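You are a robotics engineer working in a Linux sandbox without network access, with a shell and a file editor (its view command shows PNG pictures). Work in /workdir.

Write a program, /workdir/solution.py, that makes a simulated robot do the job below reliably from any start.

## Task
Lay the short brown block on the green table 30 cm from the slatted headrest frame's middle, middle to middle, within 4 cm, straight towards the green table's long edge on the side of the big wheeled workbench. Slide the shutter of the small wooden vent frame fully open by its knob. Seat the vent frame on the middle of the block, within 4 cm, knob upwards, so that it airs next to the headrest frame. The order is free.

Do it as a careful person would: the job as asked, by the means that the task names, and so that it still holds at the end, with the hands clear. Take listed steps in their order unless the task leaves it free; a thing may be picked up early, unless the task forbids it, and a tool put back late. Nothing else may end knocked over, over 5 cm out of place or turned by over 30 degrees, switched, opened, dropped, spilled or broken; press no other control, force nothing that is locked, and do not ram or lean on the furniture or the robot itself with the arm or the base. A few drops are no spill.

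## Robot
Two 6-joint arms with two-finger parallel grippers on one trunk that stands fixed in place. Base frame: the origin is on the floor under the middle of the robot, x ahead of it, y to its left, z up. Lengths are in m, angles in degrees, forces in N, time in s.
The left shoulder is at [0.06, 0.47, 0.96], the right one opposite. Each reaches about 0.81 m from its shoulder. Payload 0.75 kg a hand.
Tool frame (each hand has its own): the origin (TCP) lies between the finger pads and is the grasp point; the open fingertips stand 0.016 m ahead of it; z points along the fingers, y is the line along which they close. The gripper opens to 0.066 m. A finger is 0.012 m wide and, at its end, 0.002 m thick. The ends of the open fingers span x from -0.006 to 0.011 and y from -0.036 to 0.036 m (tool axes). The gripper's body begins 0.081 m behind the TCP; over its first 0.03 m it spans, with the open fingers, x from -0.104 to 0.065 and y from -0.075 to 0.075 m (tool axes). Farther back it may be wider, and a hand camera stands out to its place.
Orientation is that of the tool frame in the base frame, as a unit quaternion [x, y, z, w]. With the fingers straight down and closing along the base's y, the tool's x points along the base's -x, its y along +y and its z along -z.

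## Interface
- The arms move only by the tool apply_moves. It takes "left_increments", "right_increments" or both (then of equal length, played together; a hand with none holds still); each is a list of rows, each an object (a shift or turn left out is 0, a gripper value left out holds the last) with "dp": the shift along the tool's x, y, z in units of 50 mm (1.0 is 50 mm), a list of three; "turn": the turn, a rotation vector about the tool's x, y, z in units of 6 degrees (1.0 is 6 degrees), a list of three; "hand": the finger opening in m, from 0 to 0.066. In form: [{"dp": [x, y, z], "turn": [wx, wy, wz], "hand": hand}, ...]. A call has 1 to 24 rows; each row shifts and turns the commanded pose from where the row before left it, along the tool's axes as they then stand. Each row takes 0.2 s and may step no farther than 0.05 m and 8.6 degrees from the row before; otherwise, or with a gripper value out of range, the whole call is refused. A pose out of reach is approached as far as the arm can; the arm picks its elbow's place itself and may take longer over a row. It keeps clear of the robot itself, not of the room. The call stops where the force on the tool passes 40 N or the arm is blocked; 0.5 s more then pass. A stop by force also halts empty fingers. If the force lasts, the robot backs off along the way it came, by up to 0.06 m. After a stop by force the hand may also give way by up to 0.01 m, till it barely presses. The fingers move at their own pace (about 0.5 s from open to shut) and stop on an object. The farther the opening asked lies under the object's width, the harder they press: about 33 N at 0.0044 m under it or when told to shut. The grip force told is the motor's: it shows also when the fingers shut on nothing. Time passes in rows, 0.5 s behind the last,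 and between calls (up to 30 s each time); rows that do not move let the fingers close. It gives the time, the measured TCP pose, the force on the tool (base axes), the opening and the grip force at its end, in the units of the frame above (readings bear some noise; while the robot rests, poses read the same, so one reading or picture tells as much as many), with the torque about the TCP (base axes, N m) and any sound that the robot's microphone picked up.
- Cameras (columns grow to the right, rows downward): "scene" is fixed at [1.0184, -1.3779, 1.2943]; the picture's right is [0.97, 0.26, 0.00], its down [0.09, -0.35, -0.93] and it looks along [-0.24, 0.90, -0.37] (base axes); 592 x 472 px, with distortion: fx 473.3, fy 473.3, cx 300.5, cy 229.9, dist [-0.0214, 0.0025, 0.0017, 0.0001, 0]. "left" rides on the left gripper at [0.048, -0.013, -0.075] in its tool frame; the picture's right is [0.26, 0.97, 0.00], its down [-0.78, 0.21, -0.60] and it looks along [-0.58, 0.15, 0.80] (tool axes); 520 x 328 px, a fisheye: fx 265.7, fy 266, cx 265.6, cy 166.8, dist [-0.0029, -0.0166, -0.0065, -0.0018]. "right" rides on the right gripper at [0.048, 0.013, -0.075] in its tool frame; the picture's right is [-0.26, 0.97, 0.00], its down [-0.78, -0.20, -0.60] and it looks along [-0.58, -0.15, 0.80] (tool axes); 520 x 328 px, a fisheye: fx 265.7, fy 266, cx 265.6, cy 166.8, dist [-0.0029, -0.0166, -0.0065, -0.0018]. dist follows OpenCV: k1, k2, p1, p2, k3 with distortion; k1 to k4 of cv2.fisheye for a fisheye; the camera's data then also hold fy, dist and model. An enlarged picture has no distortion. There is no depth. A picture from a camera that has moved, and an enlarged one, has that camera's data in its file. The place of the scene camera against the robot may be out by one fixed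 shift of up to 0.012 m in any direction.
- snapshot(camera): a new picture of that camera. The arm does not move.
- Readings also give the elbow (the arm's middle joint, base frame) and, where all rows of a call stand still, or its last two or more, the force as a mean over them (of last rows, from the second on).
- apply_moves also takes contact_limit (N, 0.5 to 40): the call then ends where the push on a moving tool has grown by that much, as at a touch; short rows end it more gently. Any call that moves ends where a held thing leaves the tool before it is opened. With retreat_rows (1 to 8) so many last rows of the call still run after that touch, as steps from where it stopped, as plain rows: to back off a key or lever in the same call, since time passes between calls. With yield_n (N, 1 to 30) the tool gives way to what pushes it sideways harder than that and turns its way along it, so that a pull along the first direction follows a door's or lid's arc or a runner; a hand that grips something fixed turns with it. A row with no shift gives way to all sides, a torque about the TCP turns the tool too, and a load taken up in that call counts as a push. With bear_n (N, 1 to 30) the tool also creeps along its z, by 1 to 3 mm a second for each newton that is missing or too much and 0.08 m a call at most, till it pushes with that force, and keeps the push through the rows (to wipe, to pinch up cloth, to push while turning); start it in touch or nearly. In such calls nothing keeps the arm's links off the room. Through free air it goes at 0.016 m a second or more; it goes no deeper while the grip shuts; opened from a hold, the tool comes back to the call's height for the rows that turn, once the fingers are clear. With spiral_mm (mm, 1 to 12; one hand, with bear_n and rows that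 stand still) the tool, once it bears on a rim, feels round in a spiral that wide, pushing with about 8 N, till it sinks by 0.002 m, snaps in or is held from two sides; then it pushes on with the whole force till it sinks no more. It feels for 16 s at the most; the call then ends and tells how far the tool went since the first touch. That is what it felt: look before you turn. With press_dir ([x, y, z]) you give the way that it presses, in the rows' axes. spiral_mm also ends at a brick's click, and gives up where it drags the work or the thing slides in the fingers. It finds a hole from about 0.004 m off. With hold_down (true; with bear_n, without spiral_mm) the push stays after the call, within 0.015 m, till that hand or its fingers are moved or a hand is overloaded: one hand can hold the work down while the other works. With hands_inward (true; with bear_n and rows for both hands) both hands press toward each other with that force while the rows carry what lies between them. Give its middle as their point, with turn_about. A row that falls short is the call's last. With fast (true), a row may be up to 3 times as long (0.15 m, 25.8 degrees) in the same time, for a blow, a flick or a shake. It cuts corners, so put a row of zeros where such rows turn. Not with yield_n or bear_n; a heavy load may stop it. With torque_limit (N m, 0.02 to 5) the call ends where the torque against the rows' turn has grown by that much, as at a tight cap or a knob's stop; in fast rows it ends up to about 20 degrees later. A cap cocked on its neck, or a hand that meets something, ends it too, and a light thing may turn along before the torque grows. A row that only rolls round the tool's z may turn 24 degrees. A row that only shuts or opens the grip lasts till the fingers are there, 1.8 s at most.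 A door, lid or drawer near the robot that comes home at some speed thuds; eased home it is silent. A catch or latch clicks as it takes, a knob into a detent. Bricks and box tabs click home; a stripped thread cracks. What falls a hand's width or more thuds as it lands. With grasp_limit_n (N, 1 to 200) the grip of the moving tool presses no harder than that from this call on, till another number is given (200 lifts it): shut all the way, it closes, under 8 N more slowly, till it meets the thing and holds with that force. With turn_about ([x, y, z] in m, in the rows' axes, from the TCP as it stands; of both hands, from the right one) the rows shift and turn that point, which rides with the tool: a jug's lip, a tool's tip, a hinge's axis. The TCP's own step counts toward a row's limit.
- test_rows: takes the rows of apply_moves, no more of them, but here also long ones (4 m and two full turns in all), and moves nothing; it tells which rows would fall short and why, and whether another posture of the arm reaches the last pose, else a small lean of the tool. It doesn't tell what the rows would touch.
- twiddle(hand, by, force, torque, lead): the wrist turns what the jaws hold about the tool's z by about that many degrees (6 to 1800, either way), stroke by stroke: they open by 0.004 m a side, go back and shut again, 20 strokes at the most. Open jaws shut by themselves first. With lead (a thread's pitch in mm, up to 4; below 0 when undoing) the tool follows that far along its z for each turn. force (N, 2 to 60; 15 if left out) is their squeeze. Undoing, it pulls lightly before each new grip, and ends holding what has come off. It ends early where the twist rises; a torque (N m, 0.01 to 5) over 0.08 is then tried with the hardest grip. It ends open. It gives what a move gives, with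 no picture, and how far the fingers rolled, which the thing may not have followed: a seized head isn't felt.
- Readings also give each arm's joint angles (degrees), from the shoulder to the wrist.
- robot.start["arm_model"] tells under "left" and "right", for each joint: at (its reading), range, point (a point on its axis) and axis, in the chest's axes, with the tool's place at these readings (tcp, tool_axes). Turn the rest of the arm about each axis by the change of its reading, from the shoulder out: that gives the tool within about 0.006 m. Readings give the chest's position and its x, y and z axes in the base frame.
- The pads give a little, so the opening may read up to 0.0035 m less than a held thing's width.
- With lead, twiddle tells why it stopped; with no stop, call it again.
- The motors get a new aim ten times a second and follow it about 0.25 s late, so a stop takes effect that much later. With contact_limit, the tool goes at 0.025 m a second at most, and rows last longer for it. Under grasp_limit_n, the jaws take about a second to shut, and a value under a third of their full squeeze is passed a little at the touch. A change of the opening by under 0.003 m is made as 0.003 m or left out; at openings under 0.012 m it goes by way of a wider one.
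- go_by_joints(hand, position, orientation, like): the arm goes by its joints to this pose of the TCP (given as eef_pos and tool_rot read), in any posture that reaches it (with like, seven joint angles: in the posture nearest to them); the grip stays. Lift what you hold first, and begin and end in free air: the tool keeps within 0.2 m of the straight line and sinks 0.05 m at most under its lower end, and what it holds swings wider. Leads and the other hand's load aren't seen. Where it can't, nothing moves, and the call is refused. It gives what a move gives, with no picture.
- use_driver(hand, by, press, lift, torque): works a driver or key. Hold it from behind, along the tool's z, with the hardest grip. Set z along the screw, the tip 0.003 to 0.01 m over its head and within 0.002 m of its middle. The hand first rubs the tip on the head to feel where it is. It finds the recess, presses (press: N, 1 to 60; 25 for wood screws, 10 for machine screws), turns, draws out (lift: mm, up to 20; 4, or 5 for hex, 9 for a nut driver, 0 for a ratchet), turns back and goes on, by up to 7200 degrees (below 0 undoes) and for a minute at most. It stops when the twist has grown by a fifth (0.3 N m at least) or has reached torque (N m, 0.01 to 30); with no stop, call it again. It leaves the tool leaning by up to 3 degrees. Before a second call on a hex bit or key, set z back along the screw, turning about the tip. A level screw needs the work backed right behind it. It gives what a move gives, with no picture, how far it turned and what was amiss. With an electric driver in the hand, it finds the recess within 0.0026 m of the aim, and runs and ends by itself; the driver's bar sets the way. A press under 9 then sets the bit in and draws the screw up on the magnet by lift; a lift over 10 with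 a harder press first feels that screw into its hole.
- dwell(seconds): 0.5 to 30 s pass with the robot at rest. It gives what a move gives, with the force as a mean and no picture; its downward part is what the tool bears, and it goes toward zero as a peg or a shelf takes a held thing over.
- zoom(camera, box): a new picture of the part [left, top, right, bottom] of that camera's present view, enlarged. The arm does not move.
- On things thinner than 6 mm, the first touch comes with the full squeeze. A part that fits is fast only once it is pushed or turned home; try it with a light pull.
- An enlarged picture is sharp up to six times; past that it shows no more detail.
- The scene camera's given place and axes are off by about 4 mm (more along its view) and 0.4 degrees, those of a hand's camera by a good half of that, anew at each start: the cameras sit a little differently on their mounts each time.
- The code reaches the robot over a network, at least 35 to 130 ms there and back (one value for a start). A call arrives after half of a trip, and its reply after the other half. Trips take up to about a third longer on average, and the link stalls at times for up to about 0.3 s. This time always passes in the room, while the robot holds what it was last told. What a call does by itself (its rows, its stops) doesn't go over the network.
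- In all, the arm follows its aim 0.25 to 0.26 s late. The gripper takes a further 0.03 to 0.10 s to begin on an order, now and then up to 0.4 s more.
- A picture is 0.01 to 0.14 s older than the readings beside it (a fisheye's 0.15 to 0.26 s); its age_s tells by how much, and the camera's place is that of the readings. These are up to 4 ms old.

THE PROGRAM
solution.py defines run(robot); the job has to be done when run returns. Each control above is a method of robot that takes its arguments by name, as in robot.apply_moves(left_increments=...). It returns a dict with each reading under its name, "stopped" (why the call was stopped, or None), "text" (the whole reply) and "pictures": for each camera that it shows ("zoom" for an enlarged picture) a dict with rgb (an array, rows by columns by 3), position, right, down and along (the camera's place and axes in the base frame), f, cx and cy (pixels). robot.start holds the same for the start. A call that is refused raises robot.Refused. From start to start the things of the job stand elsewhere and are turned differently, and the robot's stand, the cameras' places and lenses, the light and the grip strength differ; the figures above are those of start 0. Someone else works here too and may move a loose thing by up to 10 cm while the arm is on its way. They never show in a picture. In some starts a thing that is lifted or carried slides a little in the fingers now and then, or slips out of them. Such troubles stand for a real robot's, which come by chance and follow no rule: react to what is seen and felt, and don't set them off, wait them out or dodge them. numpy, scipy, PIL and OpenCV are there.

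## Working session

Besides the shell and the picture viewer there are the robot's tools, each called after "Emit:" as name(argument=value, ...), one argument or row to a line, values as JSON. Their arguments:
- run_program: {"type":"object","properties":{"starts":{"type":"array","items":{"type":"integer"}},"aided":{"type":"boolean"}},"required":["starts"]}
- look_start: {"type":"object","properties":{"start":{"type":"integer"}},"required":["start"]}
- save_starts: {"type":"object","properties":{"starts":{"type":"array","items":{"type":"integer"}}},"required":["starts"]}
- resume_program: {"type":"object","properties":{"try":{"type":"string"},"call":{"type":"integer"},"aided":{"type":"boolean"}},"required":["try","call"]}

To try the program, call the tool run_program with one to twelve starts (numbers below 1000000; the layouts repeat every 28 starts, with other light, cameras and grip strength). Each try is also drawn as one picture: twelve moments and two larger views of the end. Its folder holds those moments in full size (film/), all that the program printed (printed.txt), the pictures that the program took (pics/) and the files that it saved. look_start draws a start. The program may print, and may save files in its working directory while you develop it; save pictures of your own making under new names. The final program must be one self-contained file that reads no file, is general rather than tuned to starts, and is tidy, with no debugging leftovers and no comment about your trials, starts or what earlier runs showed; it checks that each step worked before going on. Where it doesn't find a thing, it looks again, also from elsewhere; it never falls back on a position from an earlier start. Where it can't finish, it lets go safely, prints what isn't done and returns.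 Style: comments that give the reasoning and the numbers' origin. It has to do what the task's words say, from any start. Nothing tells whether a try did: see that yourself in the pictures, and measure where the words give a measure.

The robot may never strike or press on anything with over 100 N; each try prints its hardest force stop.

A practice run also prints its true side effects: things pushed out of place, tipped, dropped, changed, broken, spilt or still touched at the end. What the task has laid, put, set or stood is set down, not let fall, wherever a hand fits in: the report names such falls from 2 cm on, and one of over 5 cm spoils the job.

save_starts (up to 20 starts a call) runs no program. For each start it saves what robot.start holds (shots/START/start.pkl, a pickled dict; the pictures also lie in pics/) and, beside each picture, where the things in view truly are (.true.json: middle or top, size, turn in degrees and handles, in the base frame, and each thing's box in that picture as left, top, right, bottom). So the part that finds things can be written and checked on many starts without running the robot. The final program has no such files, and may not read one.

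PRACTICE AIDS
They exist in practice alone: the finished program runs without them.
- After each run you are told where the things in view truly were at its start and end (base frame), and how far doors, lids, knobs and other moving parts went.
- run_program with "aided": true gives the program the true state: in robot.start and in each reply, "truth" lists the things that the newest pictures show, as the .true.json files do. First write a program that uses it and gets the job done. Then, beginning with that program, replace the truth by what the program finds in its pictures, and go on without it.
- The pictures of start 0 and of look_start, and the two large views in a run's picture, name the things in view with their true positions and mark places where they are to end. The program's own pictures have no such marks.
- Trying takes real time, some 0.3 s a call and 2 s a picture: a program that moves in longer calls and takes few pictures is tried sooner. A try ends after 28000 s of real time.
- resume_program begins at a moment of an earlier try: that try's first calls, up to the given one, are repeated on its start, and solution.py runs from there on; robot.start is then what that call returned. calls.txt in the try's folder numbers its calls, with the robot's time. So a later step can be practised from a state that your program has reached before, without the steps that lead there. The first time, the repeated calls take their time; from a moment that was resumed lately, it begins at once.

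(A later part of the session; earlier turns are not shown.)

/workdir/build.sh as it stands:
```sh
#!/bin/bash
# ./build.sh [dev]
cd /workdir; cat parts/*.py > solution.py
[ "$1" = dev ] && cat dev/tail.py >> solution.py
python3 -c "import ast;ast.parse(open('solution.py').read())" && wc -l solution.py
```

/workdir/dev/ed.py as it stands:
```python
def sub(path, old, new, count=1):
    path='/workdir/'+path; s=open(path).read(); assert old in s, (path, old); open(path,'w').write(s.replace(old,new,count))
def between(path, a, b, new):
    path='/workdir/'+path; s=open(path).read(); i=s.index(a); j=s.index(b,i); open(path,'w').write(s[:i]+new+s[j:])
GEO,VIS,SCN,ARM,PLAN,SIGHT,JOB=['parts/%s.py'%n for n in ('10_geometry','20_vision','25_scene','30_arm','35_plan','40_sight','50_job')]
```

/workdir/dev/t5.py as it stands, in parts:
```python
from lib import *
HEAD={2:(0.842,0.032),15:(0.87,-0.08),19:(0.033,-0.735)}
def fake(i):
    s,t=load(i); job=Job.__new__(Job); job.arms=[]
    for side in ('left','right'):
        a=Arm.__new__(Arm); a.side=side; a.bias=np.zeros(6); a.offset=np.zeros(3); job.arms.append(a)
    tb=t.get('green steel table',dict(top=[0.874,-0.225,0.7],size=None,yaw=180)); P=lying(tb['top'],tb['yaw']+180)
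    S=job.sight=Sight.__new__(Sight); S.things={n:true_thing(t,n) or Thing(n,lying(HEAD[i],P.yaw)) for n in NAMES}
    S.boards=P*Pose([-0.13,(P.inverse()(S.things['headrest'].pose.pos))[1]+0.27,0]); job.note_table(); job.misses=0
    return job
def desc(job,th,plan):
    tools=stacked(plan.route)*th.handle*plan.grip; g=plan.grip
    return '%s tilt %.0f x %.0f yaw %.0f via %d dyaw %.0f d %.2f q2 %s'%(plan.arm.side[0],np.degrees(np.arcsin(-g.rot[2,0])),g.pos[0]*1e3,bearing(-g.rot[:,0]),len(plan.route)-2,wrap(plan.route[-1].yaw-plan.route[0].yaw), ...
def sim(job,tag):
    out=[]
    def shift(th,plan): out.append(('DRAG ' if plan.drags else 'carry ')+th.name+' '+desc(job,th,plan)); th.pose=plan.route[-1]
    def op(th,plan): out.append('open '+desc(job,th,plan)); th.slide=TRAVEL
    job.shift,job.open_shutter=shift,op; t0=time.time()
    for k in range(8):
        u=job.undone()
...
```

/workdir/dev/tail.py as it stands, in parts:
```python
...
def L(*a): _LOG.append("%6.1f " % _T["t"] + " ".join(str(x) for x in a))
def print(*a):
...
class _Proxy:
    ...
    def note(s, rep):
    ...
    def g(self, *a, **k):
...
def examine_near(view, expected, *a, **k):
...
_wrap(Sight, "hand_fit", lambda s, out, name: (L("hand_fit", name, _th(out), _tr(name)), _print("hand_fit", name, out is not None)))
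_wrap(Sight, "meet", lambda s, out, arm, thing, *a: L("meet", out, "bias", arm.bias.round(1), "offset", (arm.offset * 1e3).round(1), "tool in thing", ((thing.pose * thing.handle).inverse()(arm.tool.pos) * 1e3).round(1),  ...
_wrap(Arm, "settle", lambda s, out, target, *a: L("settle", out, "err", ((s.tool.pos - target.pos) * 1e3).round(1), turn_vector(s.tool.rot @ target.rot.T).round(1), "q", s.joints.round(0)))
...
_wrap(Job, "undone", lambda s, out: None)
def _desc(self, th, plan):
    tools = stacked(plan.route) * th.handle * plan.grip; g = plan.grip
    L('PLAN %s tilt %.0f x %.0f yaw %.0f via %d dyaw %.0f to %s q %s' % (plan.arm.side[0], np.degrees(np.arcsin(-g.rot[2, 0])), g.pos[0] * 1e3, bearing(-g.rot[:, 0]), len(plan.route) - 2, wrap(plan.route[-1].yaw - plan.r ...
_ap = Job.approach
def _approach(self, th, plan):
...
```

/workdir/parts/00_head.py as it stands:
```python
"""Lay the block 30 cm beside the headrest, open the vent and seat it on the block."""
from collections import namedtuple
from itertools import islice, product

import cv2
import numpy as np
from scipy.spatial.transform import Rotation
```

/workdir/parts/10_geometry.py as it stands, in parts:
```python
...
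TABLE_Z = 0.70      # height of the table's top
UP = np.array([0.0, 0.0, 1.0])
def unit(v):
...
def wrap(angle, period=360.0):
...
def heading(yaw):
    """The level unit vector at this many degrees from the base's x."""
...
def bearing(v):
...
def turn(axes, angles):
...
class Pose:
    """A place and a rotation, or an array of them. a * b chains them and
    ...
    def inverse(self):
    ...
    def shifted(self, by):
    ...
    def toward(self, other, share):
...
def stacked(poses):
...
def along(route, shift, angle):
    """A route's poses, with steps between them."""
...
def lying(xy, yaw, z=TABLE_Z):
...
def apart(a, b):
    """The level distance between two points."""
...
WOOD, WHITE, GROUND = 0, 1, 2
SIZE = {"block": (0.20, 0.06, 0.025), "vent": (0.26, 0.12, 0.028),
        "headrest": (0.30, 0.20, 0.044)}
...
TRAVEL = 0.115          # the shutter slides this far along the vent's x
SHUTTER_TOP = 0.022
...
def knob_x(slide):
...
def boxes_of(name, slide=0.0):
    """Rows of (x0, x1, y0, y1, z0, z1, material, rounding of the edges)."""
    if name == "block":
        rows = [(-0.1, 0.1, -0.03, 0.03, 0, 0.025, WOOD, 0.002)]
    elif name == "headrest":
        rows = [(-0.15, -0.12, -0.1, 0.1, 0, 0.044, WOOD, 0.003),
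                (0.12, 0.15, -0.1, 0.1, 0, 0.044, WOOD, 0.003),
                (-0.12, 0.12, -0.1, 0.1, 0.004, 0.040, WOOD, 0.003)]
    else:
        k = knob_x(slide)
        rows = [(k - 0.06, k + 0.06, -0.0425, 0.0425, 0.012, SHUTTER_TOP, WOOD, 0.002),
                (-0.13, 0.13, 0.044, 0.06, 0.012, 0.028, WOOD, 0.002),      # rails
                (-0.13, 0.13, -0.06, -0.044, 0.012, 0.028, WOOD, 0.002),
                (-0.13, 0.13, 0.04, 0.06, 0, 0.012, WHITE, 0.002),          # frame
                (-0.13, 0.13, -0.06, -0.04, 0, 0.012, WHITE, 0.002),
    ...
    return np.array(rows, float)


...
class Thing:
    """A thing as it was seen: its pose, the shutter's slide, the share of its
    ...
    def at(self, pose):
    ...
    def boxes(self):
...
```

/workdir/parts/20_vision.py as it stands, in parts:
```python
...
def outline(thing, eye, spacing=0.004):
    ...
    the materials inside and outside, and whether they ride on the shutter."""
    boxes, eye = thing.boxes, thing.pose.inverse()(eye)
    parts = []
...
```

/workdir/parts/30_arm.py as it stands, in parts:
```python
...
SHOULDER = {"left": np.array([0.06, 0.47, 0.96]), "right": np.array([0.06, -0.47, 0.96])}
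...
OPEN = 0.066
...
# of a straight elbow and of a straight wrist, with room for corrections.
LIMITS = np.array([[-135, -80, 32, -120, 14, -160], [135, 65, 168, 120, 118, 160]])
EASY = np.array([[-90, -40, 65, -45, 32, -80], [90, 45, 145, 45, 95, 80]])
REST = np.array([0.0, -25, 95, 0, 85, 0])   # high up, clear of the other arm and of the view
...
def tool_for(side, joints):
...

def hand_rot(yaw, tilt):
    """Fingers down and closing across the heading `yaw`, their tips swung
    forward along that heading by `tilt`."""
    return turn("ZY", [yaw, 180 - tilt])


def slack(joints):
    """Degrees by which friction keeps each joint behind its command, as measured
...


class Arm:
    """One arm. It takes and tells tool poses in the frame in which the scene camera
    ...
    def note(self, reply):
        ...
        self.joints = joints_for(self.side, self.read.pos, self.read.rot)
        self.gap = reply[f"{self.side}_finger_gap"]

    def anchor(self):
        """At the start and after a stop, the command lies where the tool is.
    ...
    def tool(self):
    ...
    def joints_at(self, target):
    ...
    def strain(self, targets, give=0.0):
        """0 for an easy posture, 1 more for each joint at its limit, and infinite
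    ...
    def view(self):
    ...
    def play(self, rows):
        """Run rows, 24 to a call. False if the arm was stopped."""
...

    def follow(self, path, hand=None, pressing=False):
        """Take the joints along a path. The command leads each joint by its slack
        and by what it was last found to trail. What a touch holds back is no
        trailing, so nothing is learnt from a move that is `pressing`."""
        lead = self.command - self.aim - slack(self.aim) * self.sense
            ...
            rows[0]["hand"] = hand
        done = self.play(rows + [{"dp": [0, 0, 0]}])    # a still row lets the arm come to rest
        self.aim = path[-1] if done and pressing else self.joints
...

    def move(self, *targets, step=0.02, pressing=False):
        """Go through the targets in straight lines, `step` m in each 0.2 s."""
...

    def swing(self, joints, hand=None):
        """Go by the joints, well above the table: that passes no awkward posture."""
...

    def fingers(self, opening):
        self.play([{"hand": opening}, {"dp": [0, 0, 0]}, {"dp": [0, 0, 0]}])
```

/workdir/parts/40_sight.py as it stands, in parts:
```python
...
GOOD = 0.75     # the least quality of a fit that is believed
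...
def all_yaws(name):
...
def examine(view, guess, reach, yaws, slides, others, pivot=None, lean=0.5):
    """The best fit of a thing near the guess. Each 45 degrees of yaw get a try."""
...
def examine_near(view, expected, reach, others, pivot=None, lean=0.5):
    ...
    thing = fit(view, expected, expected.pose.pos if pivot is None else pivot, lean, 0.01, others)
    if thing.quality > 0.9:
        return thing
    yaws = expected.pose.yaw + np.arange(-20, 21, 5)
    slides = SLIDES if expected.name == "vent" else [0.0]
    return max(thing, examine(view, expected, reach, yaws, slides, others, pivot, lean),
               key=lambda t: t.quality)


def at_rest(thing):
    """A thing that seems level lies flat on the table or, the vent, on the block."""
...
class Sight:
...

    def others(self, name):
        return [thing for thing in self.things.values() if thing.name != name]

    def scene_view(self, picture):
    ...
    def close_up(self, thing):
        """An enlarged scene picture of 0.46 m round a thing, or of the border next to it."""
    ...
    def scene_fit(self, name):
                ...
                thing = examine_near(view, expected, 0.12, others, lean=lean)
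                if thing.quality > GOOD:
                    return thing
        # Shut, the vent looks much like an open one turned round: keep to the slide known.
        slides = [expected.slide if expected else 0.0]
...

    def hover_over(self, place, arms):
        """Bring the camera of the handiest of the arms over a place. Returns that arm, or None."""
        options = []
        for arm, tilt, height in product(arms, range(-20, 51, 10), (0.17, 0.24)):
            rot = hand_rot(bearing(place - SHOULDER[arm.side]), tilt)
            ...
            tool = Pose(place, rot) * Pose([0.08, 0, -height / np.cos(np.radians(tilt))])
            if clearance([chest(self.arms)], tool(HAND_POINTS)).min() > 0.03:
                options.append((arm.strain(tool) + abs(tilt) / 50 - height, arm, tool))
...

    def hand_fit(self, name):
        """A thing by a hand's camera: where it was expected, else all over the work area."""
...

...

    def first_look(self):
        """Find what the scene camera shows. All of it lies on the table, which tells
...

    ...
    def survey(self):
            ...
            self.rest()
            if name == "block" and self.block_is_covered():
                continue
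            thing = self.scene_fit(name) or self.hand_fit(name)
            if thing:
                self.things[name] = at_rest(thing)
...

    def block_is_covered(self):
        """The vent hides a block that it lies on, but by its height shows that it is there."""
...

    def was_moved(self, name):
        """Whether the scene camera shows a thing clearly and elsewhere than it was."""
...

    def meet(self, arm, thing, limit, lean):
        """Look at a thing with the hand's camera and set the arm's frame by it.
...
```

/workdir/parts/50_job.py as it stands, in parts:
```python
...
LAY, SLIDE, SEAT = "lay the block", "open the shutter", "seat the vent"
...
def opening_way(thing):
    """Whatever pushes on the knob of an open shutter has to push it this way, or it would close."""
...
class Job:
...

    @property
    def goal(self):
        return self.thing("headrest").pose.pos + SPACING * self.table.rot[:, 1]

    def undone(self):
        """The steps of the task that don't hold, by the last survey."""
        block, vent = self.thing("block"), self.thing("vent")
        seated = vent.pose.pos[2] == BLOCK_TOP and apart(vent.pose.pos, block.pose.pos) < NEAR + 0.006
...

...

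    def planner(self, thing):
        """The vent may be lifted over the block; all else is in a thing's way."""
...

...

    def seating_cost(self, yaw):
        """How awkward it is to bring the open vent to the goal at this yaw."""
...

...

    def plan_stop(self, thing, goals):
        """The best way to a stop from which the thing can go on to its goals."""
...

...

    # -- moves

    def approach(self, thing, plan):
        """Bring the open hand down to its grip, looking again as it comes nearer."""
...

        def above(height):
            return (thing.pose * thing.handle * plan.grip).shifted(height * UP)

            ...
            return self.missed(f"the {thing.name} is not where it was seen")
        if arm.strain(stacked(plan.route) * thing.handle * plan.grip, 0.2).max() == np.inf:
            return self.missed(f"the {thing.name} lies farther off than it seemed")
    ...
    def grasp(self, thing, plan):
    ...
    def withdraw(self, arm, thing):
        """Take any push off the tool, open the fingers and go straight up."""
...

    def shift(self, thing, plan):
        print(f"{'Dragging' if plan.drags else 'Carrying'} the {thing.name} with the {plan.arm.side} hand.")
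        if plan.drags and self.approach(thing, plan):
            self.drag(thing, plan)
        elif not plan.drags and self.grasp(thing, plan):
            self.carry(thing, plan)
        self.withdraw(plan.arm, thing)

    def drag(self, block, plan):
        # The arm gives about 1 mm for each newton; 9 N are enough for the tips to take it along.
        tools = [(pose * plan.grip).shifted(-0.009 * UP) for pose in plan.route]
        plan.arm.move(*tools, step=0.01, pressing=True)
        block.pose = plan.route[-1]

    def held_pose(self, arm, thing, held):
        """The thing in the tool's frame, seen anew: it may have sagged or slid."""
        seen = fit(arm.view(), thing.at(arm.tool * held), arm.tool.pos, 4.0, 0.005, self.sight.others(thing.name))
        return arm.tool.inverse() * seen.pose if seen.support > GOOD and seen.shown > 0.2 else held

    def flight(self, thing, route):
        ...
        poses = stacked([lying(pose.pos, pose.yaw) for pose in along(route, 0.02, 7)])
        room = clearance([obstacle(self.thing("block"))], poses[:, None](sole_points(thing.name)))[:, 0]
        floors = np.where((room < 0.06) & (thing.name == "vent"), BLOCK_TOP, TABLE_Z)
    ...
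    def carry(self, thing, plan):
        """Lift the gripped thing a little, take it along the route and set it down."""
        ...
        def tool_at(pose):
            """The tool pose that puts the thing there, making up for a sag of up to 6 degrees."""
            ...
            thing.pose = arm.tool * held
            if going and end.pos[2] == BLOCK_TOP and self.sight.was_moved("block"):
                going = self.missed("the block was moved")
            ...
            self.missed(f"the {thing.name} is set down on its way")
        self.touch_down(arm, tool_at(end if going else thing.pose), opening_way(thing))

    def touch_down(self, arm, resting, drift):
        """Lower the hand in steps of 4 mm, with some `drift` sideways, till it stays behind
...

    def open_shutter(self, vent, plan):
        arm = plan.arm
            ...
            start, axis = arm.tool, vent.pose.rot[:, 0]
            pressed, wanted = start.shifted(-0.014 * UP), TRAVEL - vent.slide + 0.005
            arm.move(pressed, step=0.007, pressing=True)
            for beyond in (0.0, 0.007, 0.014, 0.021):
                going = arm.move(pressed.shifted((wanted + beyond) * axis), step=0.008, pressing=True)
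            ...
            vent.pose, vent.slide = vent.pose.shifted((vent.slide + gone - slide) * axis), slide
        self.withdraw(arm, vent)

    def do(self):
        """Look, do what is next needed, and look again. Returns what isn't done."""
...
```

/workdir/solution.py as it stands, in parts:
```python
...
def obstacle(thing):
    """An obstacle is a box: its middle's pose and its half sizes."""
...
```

View /workdir/view/a.png

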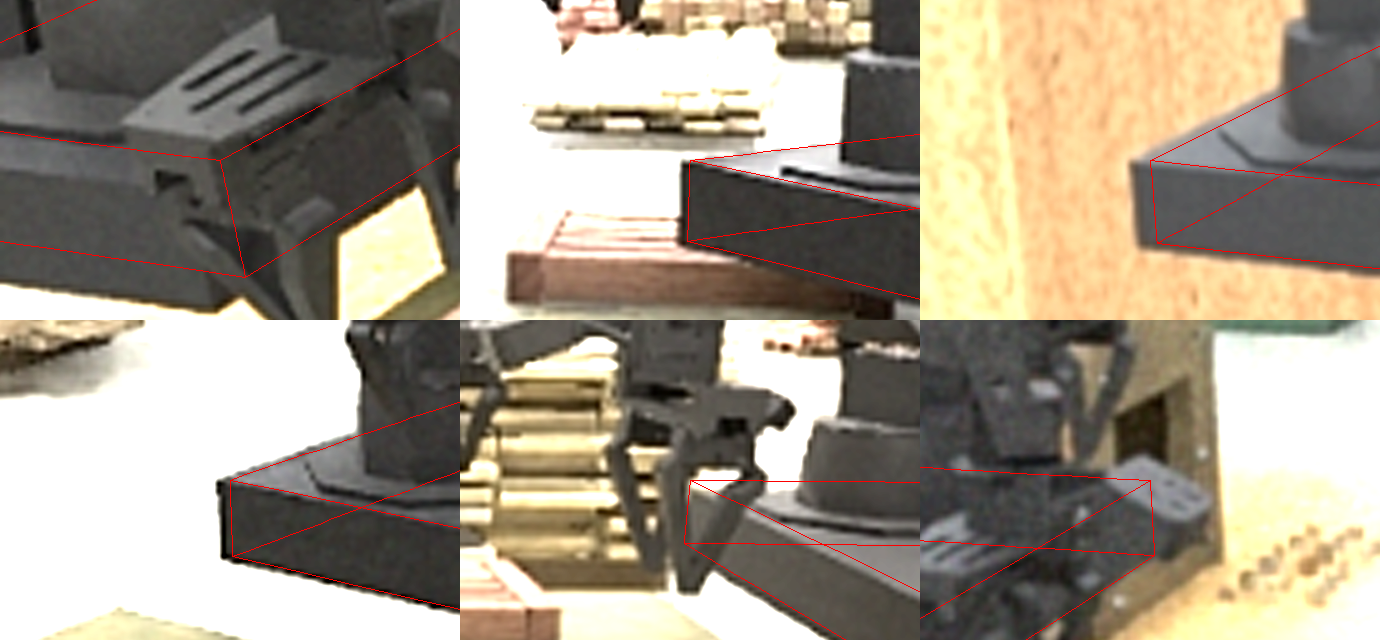

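```bash
cd /workdir && cat > parts/35_plan.py <<'EOF'


# ---------------------------------------------------------------- planning

HAND_POINTS = np.array(     # on the open fingers, the gripper's body and the wrist, in the tool frame
    [(0.004, y, 0.016) for y in (-0.036, 0.036)]
    + list(product((-0.012, 0.016), (-0.047, 0.047), (-0.008,)))
    + list(product((-0.025, 0.025), (-0.065, 0.065), (-0.045,)))
    + list(product(np.linspace(-0.104, 0.065, 5), np.linspace(-0.075, 0.075, 4), (-0.081, -0.125)))
    + list(product((-0.04, 0.04), (-0.04, 0.04), (-0.2,))))
LIFT = 0.015    # things are carried this far above what they pass, so a slip does no harm

# Where the fingertips can press on a thing to drag it: the block's top, the vent's rails.
DRAG_POINTS = {"block": list(product((-0.085, -0.04, 0, 0.04, 0.085), (-0.018, 0, 0.018), (0.025,))),
               "vent": list(product((-0.11, -0.055, 0, 0.055, 0.11), (-0.052, 0.052), (0.028,)))}

# `tool` gives the tool's pose for a pose of the thing; `route` holds the thing's poses.
Plan = namedtuple("Plan", "arm tool drags route")


def obstacles_of(things):
    """Boxes to keep clear of, each as its middle's pose and its half sizes."""
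    found = []
    for thing in things:
        low, high = thing.boxes[:, 0:6:2], thing.boxes[:, 1:6:2]
        if thing.name != "chest":       # one box round it all, well down into the table
            low, high = [low.min(0) - 0.05 * UP], [high.max(0)]
        found += [(thing.pose * Pose((a + b) / 2), (b - a) / 2) for a, b in zip(low, high)]
    return found


def clearance(obstacles, points):
    """How far each set of points stays from each obstacle; below 0 inside it."""
    gaps = []
    for pose, half in obstacles:
        beyond = np.abs(pose.inverse()(points)) - half
        # Beside or inside a box only the level distance counts, so that depth is measured sideways.
        gaps.append(np.where(beyond[..., 2] > 0, beyond.max(-1), beyond[..., :2].max(-1)).min(-1))
    return np.stack(gaps, -1)


def sole_points(name):
    """Points every 2 cm round a thing's underside and along its middle."""
    x, y = SIZE[name][0] / 2, SIZE[name][1] / 2
    return np.array([(a, b, 0.0) for a in np.linspace(-x, x, round(100 * x) + 1)
                     for b in np.linspace(-y, y, round(100 * y) + 1 if abs(a) == x else 3)])


def routes(start, end):
    """Ways between two poses: straight, then turning early or late and with a detour."""
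    yield [start, end]
    span = (end.pos - start.pos) * [1, 1, 0]
    for aside, share in product((0, 0.06, -0.06, 0.12, -0.12), (0.5, 0, 1)):
        middle = start.pos + span / 2 + aside * unit(np.cross(UP, span) + 1e-9)
        yield [start, Pose(middle, start.toward(end, share).rot), end]


class Carrying:
    """Finds the easiest way to carry one thing somewhere, past the obstacles.
    Costs are on the scale of Arm.strain."""
    drags = False

    def __init__(self, arms, thing, obstacles):
        self.arms, self.thing, self.obstacles = arms, thing, obstacles
        self.sole = sole_points(thing.name)
        grips, costs = zip(*self.ways_to_hold())
        self.grips, self.grip_costs = stacked(grips), np.array(costs)

    def ways_to_hold(self):
        """Tool poses in the thing's frame, and their costs. Tilting the hand adds
        reach; past 42 degrees its body would touch the thing."""
        def grip(yaw, tilt, x, floor):
            """The pads' middle is over `x`, the fingers' ends 3.5 mm above `floor`."""
            rot = hand_rot(yaw, tilt)
            ends, pads = Pose(rot=rot)([[-0.002, 0, 0.016], [0.010, 0, 0.016]]), rot @ [0.003, 0, 0.004]
            return Pose([x - pads[0], -pads[1], floor + 0.0035 - ends[:, 2].min()], rot)

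        tilts = (-24, -12, 0, 12, 22, 30, 36, 41)
        if self.thing.name == "vent":   # by the knob; pads that lie along the vent bear its weight best
            return [(grip(yaw, tilt, knob_x(self.thing.slide), SHUTTER_TOP),
                     (tilt / 56) ** 2 + 0.35 * heading(yaw)[1] ** 2)
                    for yaw, tilt in product(range(0, 360, 30), tilts)]
        return [(grip(yaw, tilt, x, 0.0), (tilt / 64) ** 2 + (x / 0.035) ** 2)
                for yaw, tilt, x in product((0, 180), tilts, (-0.036, -0.018, 0, 0.018, 0.036))]

    def tools(self, arm, grips, poses):
        return poses * grips

    def moving_costs(self, distance, turning):
        return distance + (turning / 100) ** 2

    def routes(self, end):
        return routes(self.thing.pose, end)

    def efforts(self, spots):
        """The effort of holding the thing at the spots, by arm, spot and grip."""
        return np.array([arm.strain(self.tools(arm, self.grips, spots[:, None]))
                         for arm in self.arms]) + self.grip_costs

    def room(self, poses):
        """The thing's clearances at the poses. It goes round things, never over them."""
        points = poses[:, None](self.sole)
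        low, high = points * [1, 1, 0] + TABLE_Z * UP, points + (SIZE[self.thing.name][2] + LIFT) * UP
        return clearance(self.obstacles, np.concatenate([low, high], 1))

    def can_follow(self, plan, poses, least):
        """Whether the hand gets through the thing's poses, and away upwards from each."""
        tools = plan.tool(poses)
        return ((clearance(self.obstacles, tools[:, None](HAND_POINTS)) >= least).all()
                and np.isfinite(plan.arm.strain(tools) + plan.arm.strain(tools.shifted(0.1 * UP), 0.1)).all())

    def plan(self, arm, grip, route):
        return Plan(self.arms[arm], partial(self.tools, self.arms[arm], self.grips[grip]), self.drags, route)

    def best(self, spots, costs):
        """The cheapest plan to one of the spots, given each spot's own cost, and what it costs."""
        start = stacked([self.thing.pose])
        crowding = np.maximum(1 - self.room(spots) / 0.04, 0).max(-1)
        costs = (costs + np.where(crowding > 0.75, np.inf, 2 * crowding ** 2) + self.moving_costs(
            np.linalg.norm(spots.pos - start.pos, axis=-1), np.abs(wrap(spots.yaw - start.yaw))))
        least = np.minimum(self.room(start)[0] - 0.003, 0.01)       # it may begin close to something
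        taking = self.efforts(start)
        for arm, _, grip in np.argwhere(np.isfinite(taking)):
            if not self.can_follow(self.plan(arm, grip, None), start, least):
                taking[arm, 0, grip] = np.inf
        total, clear = taking + self.efforts(spots) + costs[:, None], {}
        for index in np.argsort(total, axis=None)[:5000]:
            arm, spot, grip = np.unravel_index(index, total.shape)
            if total[arm, spot, grip] == np.inf or len(clear) > 300:    # this bounds the time taken
                break
            plan = self.plan(arm, grip, None)
            if not self.can_follow(plan, spots[[spot]], least):
                continue
            if spot not in clear:
                stepped = [(route, stacked(along(route, 0.025, 10))) for route in self.routes(spots[spot])]
                clear[spot] = [(route, poses) for route, poses in stepped if (self.room(poses) >= least).all()]
            for route, poses in clear[spot]:
                if self.can_follow(plan, poses, least):
                    return total[arm, spot, grip], plan._replace(route=route)
        return np.inf, None

    def onward(self, stops, goals, costs):
        """The cost of carrying the thing on from each stop to the best of the goals."""
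        arriving = (self.efforts(goals) + costs[:, None]).min(1, keepdims=True)
        return (self.efforts(stops) + arriving).min((0, 2))

    def sliding(self):
        """The easiest plan for drawing the vent's knob to the open end, and a little beyond."""
        route = [self.thing.pose, self.thing.pose * Pose([TRAVEL - self.thing.slide + 0.015, 0, 0])]
        total = self.efforts(stacked(route)).sum(1)
        plans = (self.plan(*np.unravel_index(index, total.shape), route) for index in np.argsort(total, axis=None))
        return next((plan for plan in plans if self.can_follow(plan, stacked(along(route, 0.03, 10)), 0.008)), None)


class Dragging(Carrying):
    """A thing too far off to be gripped is drawn nearer by the shut fingertips on its top."""
    drags = True

    def ways_to_hold(self):
        return [(Pose(point), 0.75 + (point[0] / 0.1) ** 2 + (point[1] / 0.03) ** 2)
                for point in DRAG_POINTS[self.thing.name]]

    def tools(self, arm, grips, poses):
        """The fingers point away from the shoulder, tilted as is easiest at that reach."""
        tips = poses(grips.pos)
        out = tips - SHOULDER[arm.side] - arm.offset
        tilt = np.interp(np.hypot(out[..., 0], out[..., 1]), (0.35, 0.55, 0.64, 0.69, 0.72), (0, 18, 29, 38, 50))
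        rot = hand_rot(bearing(out), tilt)
        return Pose(tips - rot @ [0.009, 0, 0.016], rot)

    def moving_costs(self, distance, turning):
        return 12 * distance

    def routes(self, end):
        return [[self.thing.pose, end]]
EOF
cd dev && python3 - <<'EOF'
from ed import *
sub('parts/00_head.py','from itertools','from functools import partial\nfrom itertools')
sub(GEO,'''    else:
        k = knob_x''','''    elif name == "boards":      # all three, from the middle of their ends; see find_boards
        rows = [(0, 0.94, -0.21, 0.21, 0, 0.03, WHITE, 0)]
    elif name == "chest":       # the robot's bar and the arms' feet, from the base frame's origin
        rows = [(-0.18, 0.18, -0.61, 0.61, 0.78, 0.84, GROUND, 0),
                (-0.01, 0.13, 0.40, 0.54, 0.84, 1.02, GROUND, 0),
                (-0.01, 0.13, -0.54, -0.40, 0.84, 1.02, GROUND, 0)]
    else:
        k = knob_x''')
between(GEO,'''    @property
    def handle(self):''','''    @property
    def quality''','')
between(ARM,'def hand_rot(','def slack(','''def hand_rot(yaw, tilt):
    """Fingers down and closing across the heading `yaw`, their tips swung
    forward along that heading by `tilt`."""
    return turn("ZY", np.stack([yaw, 180 - tilt], -1).reshape(-1, 2)).reshape(np.shape(yaw) + (3, 3))


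''')
sub(ARM,"[135, 65, 168,","[135, 67, 168,")
sub(ARM,'''        self.gap = reply[f"{self.side}_finger_gap"]
''','''        self.gap, self.push = reply[f"{self.side}_finger_gap"], reply[f"{self.side}_force"][2]
''')
between(ARM,'    def follow(','        lead = ','''    def follow(self, path, hand=None, pressing=False):
        """Take the joints along a path. The command leads each joint by its slack and by
        what it was last found to trail. False if the arm is stopped or stays far behind."""
''')
between(ARM,'        done = self.play(rows + ','    def move(','''        if not self.play(rows + [{"dp": [0, 0, 0]}]):       # a still row lets the arm come to rest
            return False
        # Free, it trails by 15 mm at most. What a touch or a limit holds back is no trailing.
        short = np.linalg.norm(tool_for(self.side, path[-1]).pos - self.read.pos) > 0.03
        self.aim = path[-1] if pressing or short else self.joints
        return not short

''')
sub(ARM,'''    def fingers(self''','''    def go_to_rest(self):
        if np.abs(self.joints - REST).max() > 8 and not self.swing(REST, OPEN):
            rest = tool_for(self.side, REST)    # the robot's own way there needs no reckoning of ours
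            self.note(self.robot.go_by_joints(hand=self.side, position=rest.pos.tolist(),
                                              orientation=Rotation.from_matrix(rest.rot).as_quat().tolist()))
            self.anchor()

    def bear_down(self, start, deepest, lag, force, drift=0.0):
        """Lower the hand from `start` in steps of 3 mm, each with a share `drift` of a side step,
        till it stays `lag` behind its aim or the push has grown by `force`. A stretched arm
        gives 1 mm for a newton or less and feels little; a folded one takes 4 N for that.
        Returns how far below `start` the aim then is."""
        pushes, heights = [], [self.tool.pos[2]]
        for depth in np.arange(0.003, deepest + 1e-4, 0.003):
            going = self.move(start.shifted(depth * (drift - UP)), step=0.006, pressing=True)
            pushes.append(max(self.push, 3.0))      # going down, friction alone reads 3 N or more
            heights.append(self.tool.pos[2])
            held_back = heights[-1] - (start.pos[2] - depth) > lag and heights[-2] - heights[-1] < 0.0015
            if not going or held_back or pushes[-1] - min(pushes) > force:
                break
        return depth

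    def fingers(self''')

# ---- sight
sub(SIGHT,'''    if thing.quality > 0.9:
        return thing
''','''    if thing.support > 0.9 and thing.shown > 0.3:
        return thing
''')
sub(SIGHT,'''    return max(thing, examine(view, expected, reach, yaws, slides, others, pivot, lean),
               key=lambda t: t.quality)
''','''    other = examine(view, expected, reach, yaws, slides, others, pivot, lean)
    return other if other.quality > thing.quality + 0.05 and other.support > thing.support else thing


def bears_out(seen, expected):
    """A glimpse is enough for a thing that shows just where it should be."""
    return seen.quality > GOOD or (seen.support > 0.65 and seen.shown > 0.25
                                   and apart(seen.pose.pos, expected.pose.pos) < 0.015)
''')
sub(SIGHT,'''    def others(self, name):
        return [thing for thing in self.things.values() if thing.name != name]
''','''    @property
    def chest(self):
        return Thing("chest", Pose(np.mean([arm.offset for arm in self.arms], 0) * [1, 1, 0]))

    def others(self, name):
        return [self.chest] + [thing for thing in self.things.values() if thing.name != name]
''')
sub(SIGHT,'''                if thing.quality > GOOD:
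                    return thing
        # Shut''','''                if bears_out(thing, expected):
                    return thing
        # Shut''')
sub(SIGHT,"range(-20, 51, 10)","range(-40, 51, 10)")
sub(SIGHT,"clearance([chest(self.arms)], tool(HAND_POINTS)).min() > 0.03","clearance(obstacles_of([self.chest]), tool(HAND_POINTS)).min() > 0.04")
between(SIGHT,'    def hand_fit(','    def first_look(','''    def look_from_above(self, expected):
        """A thing by a hand's camera right above it, where the wrist's errors matter least."""
        arm = self.hover_over(expected.pose.pos, self.arms)
        if arm is None:
            return None
        thing = examine_near(arm.view(), expected, 0.12, self.others(expected.name), arm.tool.pos, 2.0)
        return thing if thing.support > GOOD and thing.shown > 0.35 else None

    def hand_fit(self, name):
        """A thing by a hand's camera: where it was expected, else all over the work area."""
        expected = self.things.get(name)
        thing = expected and self.look_from_above(expected)
        places = [expected.pose.pos] if expected else []
        places += [self.boards([x, y, 0]) for x in (-0.27, -0.12, -0.42) for y in (-0.3, 0.3, 0, -0.55, 0.55)]
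        for place in places:
            arm = None if thing else self.hover_over(place, self.arms)
            if arm:
                guess = examine(arm.view(), Thing(name, lying(place, 0.0)), 0.24, all_yaws(name),
                                [expected.slide if expected else 0.0], self.others(name), arm.tool.pos, 3.0)
                thing = guess.support > GOOD and guess.shown > 0.25 and self.look_from_above(at_rest(guess))
        return thing or None

    def rest(self, but=None):
        for arm in self.arms:
            if arm is not but:
                arm.go_to_rest()

''')
sub(SIGHT,'''            if name == "block" and self.block_is_covered():
                continue
''','''            if name == "block" and self.block_is_covered():
                self.was_moved(name, 0.15)
                continue
''')
between(SIGHT,'    def was_moved(','    def meet(','''    def was_moved(self, name, shown):
        """Whether the scene camera shows that share of a thing, and elsewhere than it was."""
        expected = self.things[name]
        seen = examine_near(self.close_up(expected), expected, 0.12, self.others(name))
        if seen.support < 0.85 or seen.shown < shown or apart(seen.pose.pos, expected.pose.pos) < 0.015:
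            return False
        self.things[name] = at_rest(seen)
        return True

''')

# ---- job
between(JOB,'    def planner(','    def seating_cost(','''    def planner(self, thing, kind=Carrying, ignoring="block"):
        """The vent is lifted over the block; all else is in a thing's way."""
        others = [other for other in self.sight.others(thing.name) if kind.drags and other.name == "block"
                  or other.name != ignoring]
        return kind(self.arms, thing, obstacles_of(others + [Thing("boards", self.sight.boards)]))

    def stops(self, thing, turnings, keep_free):
        """Poses all over the work area in which a thing can be left for the while."""
        low, high = self.area
        places = self.table([(x, y, 0) for x in np.arange(low[0], high[0], 0.03)
                             for y in np.arange(low[1], high[1], 0.03)])
        spots = stacked([lying(place, thing.pose.yaw + turning) for place in places
                         for turning in turnings if apart(place, thing.pose.pos) > 0.04])
        soles = spots[:, None](sole_points(thing.name))
        within = self.table.inverse()(soles)[..., :2]
        fits = ((within > low - 0.01) & (within < high + 0.01)).all((1, 2))
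        if thing.name == "vent":
            blocks = [self.thing("block")] + [Thing("block", pose) for pose in keep_free]
            fits &= clearance(obstacles_of(blocks), soles).min(-1) > 0.035
        return spots[fits]

''')
between(JOB,'    def plan_stop(','    # -- moves','''    def plan_stop(self, thing, goals, ignoring="block", keep_free=()):
        """The best way to a stop from which the thing can go on to its goals."""
        options = []
        for kind, turnings in ((Carrying, range(0, 360, 30)), (Dragging, [0])):
            stops = self.stops(thing, turnings, keep_free)
            if len(stops.pos):
                onward = np.minimum(self.planner(thing).onward(stops, *goals), 12) + 1.5
                options.append(self.planner(thing, kind, ignoring).best(stops, onward))
        return min(options, key=lambda option: option[0], default=(np.inf, None))

    def plan_move(self, thing, ignoring="block"):
        """Straight to the goal, or by way of a stop where that is much easier or the only way."""
        goals = self.goals(thing.name)
        options = [self.planner(thing, Carrying, ignoring).best(*goals)]
        if options[0][0] > 3:
            options.append(self.plan_stop(thing, goals, ignoring))
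        if options[0][0] > 3 and thing.name == "block":
            # Dragging is inexact, so it takes the block all the way only where little else does.
            straight = stacked([lying(self.goal, thing.pose.yaw)])
            options.append(self.planner(thing, Dragging, ignoring).best(straight, np.array([6.0])))
        return min(options, key=lambda option: option[0])[1]

    def step(self, undone):
        """Do the next thing that is needed. False if there is no way to."""
        block, vent, keep_free = self.thing("block"), self.thing("vent"), []
        if LAY in undone:
            plan = None if self.sight.block_is_covered() else self.plan_move(block)
            if plan:
                return self.shift(block, plan)
            plan = self.plan_move(block, ignoring="vent")
            if plan:        # so the vent is in the way
                keep_free = along(plan.route, 0.05, 30) + [lying(self.goal, plan.route[-1].yaw)]
            elif SLIDE not in undone:
                return False
        if undone == [SEAT]:
            return self.shift(vent, self.plan_move(vent))
        # Pressing on its knob would tip a vent that lies across the block or askew.
        lengthwise = SEAT not in undone and abs(wrap(vent.pose.yaw - block.pose.yaw, 180)) < 25
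        if not keep_free and (vent.pose.pos[2] == TABLE_Z or lengthwise):
            plan = self.planner(vent).sliding()
            if plan:
                return self.open_shutter(vent, plan)
        return self.shift(vent, self.plan_stop(vent, self.goals("vent"), keep_free=keep_free)[1])

''')
sub(JOB,"(thing.pose * thing.handle * plan.grip).shifted(height * UP)","plan.tool(thing.pose).shifted(height * UP)")
sub(JOB,"arm.strain(stacked(plan.route) * thing.handle * plan.grip, 0.2)","arm.strain(plan.tool(stacked(plan.route)), 0.1)")
between(JOB,'    def shift(','    def held_pose(','''    def shift(self, thing, plan):
        if plan is None:
            return False
        print(f"{'Dragging' if plan.drags else 'Carrying'} the {thing.name} with the {plan.arm.side} hand.")
        if plan.drags and self.approach(thing, plan):
            self.drag(thing, plan)
        elif not plan.drags and self.grasp(thing, plan):
            self.carry(thing, plan)
        self.withdraw(plan.arm, thing)
        return True

    def drag(self, thing, plan):
        # Some 8 N are enough for the tips to take it along.
        depth = plan.arm.bear_down(plan.tool(thing.pose), 0.012, 0.007, 8)
        tools = [plan.tool(pose).shifted(-depth * UP) for pose in along(plan.route, 0.02, 10)]
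        plan.arm.move(*tools, step=0.01, pressing=True)
        thing.pose = plan.route[-1]

''')
sub(JOB,'clearance([obstacle(self.thing("block"))], poses','clearance(obstacles_of([self.thing("block")]), poses')
sub(JOB,'self.sight.was_moved("block")','self.sight.was_moved("block", 0.4)')
between(JOB,'        self.touch_down(arm, tool_at','    def open_shutter(','''        # From 6 mm above, down to a touch of some 5 N.
        start = tool_at(end if going else thing.pose).shifted(0.006 * UP - 0.008 * opening_way(thing))
        arm.move(start, step=0.006)
        arm.bear_down(start, 0.024 if going else 0.045, 0.004, 5, 0.7 * opening_way(thing))

''')
sub(JOB,'''            pressed, wanted = start.shifted(-0.014 * UP), TRAVEL - vent.slide + 0.005
            arm.move(pressed, step=0.007, pressing=True)
''','''            pressed = start.shifted(-arm.bear_down(start, 0.015, 0.013, 12) * UP)
            wanted = TRAVEL - vent.slide + 0.005
''')
sub(JOB,'''        self.withdraw(arm, vent)
''','''        self.withdraw(arm, vent)
        return True
''')
# dev helpers
between('dev/tail.py','def _desc(','_ap = ','''def _desc(self, th, plan):
    tools = plan.tool(stacked(plan.route)); g = th.pose.inverse() * tools[0]
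    L('PLAN %s tilt %.0f at %s yaw %.0f via %d dyaw %.0f to %s q %s' % (plan.arm.side[0], np.degrees(np.arcsin(-g.rot[2, 0])), (g.pos * 1e3).round(), bearing(-g.rot[:, 0]), len(plan.route) - 2, wrap(plan.route[-1].yaw - plan.route[0].yaw), plan.route[-1].pos, plan.arm.joints_at(tools)[[0, -1]].round(0).tolist()))
''')
sub('dev/tail.py','(thing.pose * thing.handle).inverse()','thing.pose.inverse()')
sub('dev/t5.py','tools=stacked(plan.route)*th.handle*plan.grip; g=plan.grip','tools=plan.tool(stacked(plan.route)); g=th.pose.inverse()*tools[0]')
sub('dev/t5.py','''    def shift(th,plan): out.append(('DRAG ' if plan.drags else 'carry ')+th.name+' '+desc(job,th,plan)); th.pose=plan.route[-1]
    def op(th,plan): out.append('open '+desc(job,th,plan)); th.slide=TRAVEL''','''    def shift(th,plan):
        if plan is None: return False
        out.append(('DRAG ' if plan.drags else 'carry ')+th.name+' '+desc(job,th,plan)); th.pose=plan.route[-1]; return True
    def op(th,plan): out.append('open vent '+desc(job,th,plan)); th.slide=TRAVEL; return True''')
sub('dev/t5.py',"S.things={","S.arms=job.arms; S.things={")
sub('dev/t5.py',"(0.033,-0.735)","(0.038,-0.727)")
EOF
cat > sim.sh <<'EOF'
cd /workdir/dev; (python3 t5.py $(seq 0 13) > a.txt & python3 t5.py $(seq 14 27) > b.txt; wait; cat a.txt b.txt | awk '/^[0-9]/{printf "\n%s %s %s %s %s |",$1,$2,$4,$5,$6} /^ /{printf " %s %s %s;",$1,$2,$3}')
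EOF
bash sim.sh; grep -A4 "^19 \|^20 \|^2 " a.txt b.txt | cut -c7-
```

```text
0 3.0s 0 []  | carry block r; open vent l; carry vent l;
1 4.6s -15 []  | DRAG block r; carry block r; open vent l; carry vent r;
2 4.1s -30 []  | DRAG block l; carry block l; open vent r; carry vent r;
3 5.9s 0 []  | DRAG block r; carry block r; open vent l; carry vent r;
4 2.2s -30 []  | carry block r; open vent l; carry vent l;
5 2.3s -0 []  | carry block r; open vent l; carry vent r;
6 2.7s 0 []  | carry block r; open vent l; carry vent r;
7 1.7s 0 []  | carry block r; open vent l; carry vent l;
8 2.4s 0 []  | carry block r; open vent r; carry vent r;
9 2.3s 0 []  | carry block r; open vent l; carry vent r;
10 5.7s -0 []  | DRAG block r; carry block r; open vent l; carry vent r;
11 3.1s -0 []  | carry block r; open vent l; carry vent l; carry vent r;
12 3.2s 0 []  | carry block r; open vent l; carry vent l; carry vent r;
13 2.5s 0 []  | carry block r; open vent l; carry vent r;
14 5.6s -15 []  | DRAG block r; carry block r; open vent l; carry vent l; carry vent r;
15 4.8s 0 []  | carry block l; carry block r; open vent r; carry vent r;
16 5.4s 0 []  | DRAG block r; carry block r; open vent l; carry vent r;
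17 2.9s -0 []  | carry block r; open vent l; carry vent l;
18 5.9s -15 []  | DRAG block r; carry block r; open vent l; carry vent l;
19 1.9s 15 []  | carry block r; open vent r; carry vent r;
20 55.1s -87 ['lay the | DRAG block l; DRAG block l; DRAG block l; DRAG block l; DRAG block l; DRAG block l; DRAG block l; DRAG block l;
21 4.7s 0 []  | DRAG block r; carry block l; open vent l; carry vent l;
22 5.6s 0 []  | DRAG block r; carry block r; open vent l; carry vent r;
23 2.2s -0 []  | carry block r; open vent l; carry vent l; carry vent r;
24 1.5s 0 []  | carry block r; open vent l; carry vent r;
25 2.1s -0 []  | carry block r; open vent r; carry vent r;
26 2.1s -15 []  | carry block r; open vent l; carry vent r;
27 2.2s 0 []  | carry block r; open vent r; carry vent r;2 4.1s rel -30 [] 
     DRAG block l tilt 31 x -0 yaw 74 via 0 dyaw 0 d 0.10 q2 [59. 48.]
     carry block l tilt 36 x 0 yaw 0 via 0 dyaw 30 d 0.12 q2 [60. 64.]
     open vent r tilt 12 x -60 yaw 180 via 0 dyaw 0 d 0.13 q2 [48. 34.]
     carry vent r tilt 30 x 57 yaw 180 via 0 dyaw -14 d 0.24 q2 [34. 61.]

19 1.9s rel 15 [] 
     carry block r tilt -24 x -22 yaw 180 via 0 dyaw 0 d 0.15 q2 [42. 30.]
     open vent r tilt 0 x -61 yaw 180 via 0 dyaw 0 d 0.13 q2 [46. 30.]
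     carry vent r tilt -24 x 54 yaw -150 via 0 dyaw -51 d 0.37 q2 [44. 15.]
20 55.1s rel -87 ['lay the block', 'open the shutter', 'seat the vent'] 
     DRAG block l tilt 26 x 0 yaw 61 via 0 dyaw 0 d 0.05 q2 [54. 53.]
     DRAG block l tilt 25 x 1 yaw 66 via 0 dyaw 0 d 0.04 q2 [53. 52.]
     DRAG block l tilt 24 x 1 yaw 62 via 0 dyaw 0 d 0.04 q2 [52. 53.]
     DRAG block l tilt 25 x 1 yaw 66 via 0 dyaw 0 d 0.04 q2 [53. 52.]
```

```bash
cd /workdir/dev && python3 - <<'EOF'
from ed import *
between(JOB,'    def plan_stop(','    def plan_move(','''    def plan_stop(self, thing, goals, ignoring="block", keep_free=()):
        """The best way to a stop from which the thing can go on to its goals. A stop
        with no such way on costs 14: it is a last resort, to try again from there."""
        options = [(np.inf, None)]
        for kind, turnings in ((Carrying, range(0, 360, 30)), (Dragging, [0])):
            stops = self.stops(thing, turnings, keep_free)
            if not len(stops.pos):
                continue
            onward = np.minimum(self.planner(thing).onward(stops, *goals) + 1.5, 14)
            for _ in range(4):
                cost, plan = self.planner(thing, kind, ignoring).best(stops, onward)
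                if plan is None:
                    break
                # That estimate knows nothing of obstacles, so the way on is planned in full.
                stop = plan.route[-1]
                off = np.linalg.norm(stops.pos - stop.pos, axis=-1) + np.abs(wrap(stops.yaw - stop.yaw))
                full = min(self.planner(thing.at(stop), Carrying, ignoring).best(*goals)[0] + 1.5, 14)
                options.append((cost - onward[off.argmin()] + full, plan))
                if full < 14 or onward[off.argmin()] == 14:
                    break
                onward[off < 0.05] = 14
        return min(options, key=lambda option: option[0])

''')
EOF
bash sim.sh; grep -A4 "^20 " a.txt b.txt | cut -c7-
```

```text
0 4.6s 0 []  | carry block r; open vent l; carry vent l;
1 5.3s -15 []  | DRAG block r; carry block r; open vent l; carry vent r;
2 5.0s -30 []  | DRAG block l; carry block l; open vent r; carry vent r;
3 6.5s 0 []  | DRAG block r; carry block r; open vent l; carry vent r;
4 2.3s -30 []  | carry block r; open vent l; carry vent l;
5 2.3s -0 []  | carry block r; open vent l; carry vent r;
6 2.7s 0 []  | carry block r; open vent l; carry vent r;
7 1.4s 0 []  | carry block r; open vent l; carry vent l;
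8 2.1s 0 []  | carry block r; open vent r; carry vent r;
9 2.4s 0 []  | carry block r; open vent l; carry vent r;
10 5.2s -0 []  | DRAG block r; carry block r; open vent l; carry vent r;
11 3.4s -0 []  | carry block r; open vent l; carry vent l; carry vent r;
12 2.9s 0 []  | carry block r; open vent l; carry vent l; carry vent r;
13 2.3s 0 []  | carry block r; open vent l; carry vent r;
14 6.5s -15 []  | DRAG block r; carry block r; open vent l; carry vent l; carry vent r;
15 6.0s 0 []  | carry block l; carry block r; open vent r; carry vent r;
16 6.1s 0 []  | DRAG block r; carry block r; open vent l; carry vent r;
17 2.6s -0 []  | carry block r; open vent l; carry vent l;
18 5.4s -15 []  | DRAG block r; carry block r; open vent l; carry vent l;
19 1.6s 15 []  | carry block r; open vent r; carry vent r;
20 4.0s 15 []  | DRAG block l; open vent l; carry vent l;
21 4.7s 0 []  | DRAG block r; carry block l; open vent l; carry vent l;
22 5.8s 0 []  | DRAG block r; carry block r; open vent l; carry vent r;
23 2.6s -0 []  | carry block r; open vent l; carry vent l; carry vent r;
24 1.7s 0 []  | carry block r; open vent l; carry vent r;
25 2.1s -0 []  | carry block r; open vent r; carry vent r;
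26 1.9s -15 []  | carry block r; open vent l; carry vent r;
27 1.9s 0 []  | carry block r; open vent r; carry vent r;20 4.0s rel 15 [] 
     DRAG block l tilt 24 x -39 yaw 65 via 0 dyaw 0 d 0.13 q2 [52. 58.]
     open vent l tilt 0 x -60 yaw 180 via 0 dyaw 0 d 0.13 q2 [41. 29.]
     carry vent l tilt 22 x 56 yaw -150 via 0 dyaw -78 d 0.27 q2 [30. 55.]
21 4.7s rel 0 [] 
```

```bash
cd /workdir && ./build.sh dev && cat > dev/t8.py <<'EOF'
from t5 import *
import io,contextlib
seed=int(sys.argv[1]); rng=np.random.default_rng(seed)
for k in range(int(sys.argv[2])):
    i=rng.integers(28); job=fake(i); name=rng.choice(['block','block','vent','vent','headrest']); th=job.thing(name); p0=th.pose
    for _ in range(100):
        d=rng.uniform(.05,.1)*heading(rng.uniform(0,360)); th.pose=lying(p0.pos+d,p0.yaw+rng.uniform(-15,15))
        ob=obstacles_of([o for o in job.sight.others(name) if o.name!='chest']+[Thing('boards',job.sight.boards)])
        if clearance(ob,th.pose(sole_points(name))).min()>0.01: break
    sim(job,'%d/%s/%.3f,%.3f,%.0f'%(i,name,*th.pose.pos[:2],th.pose.yaw))
EOF
cd dev; (timeout 1500 python3 t8.py 1 80 > r1.txt 2>&1 &) ; echo started
```

```text
1464 solution.py
started
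```

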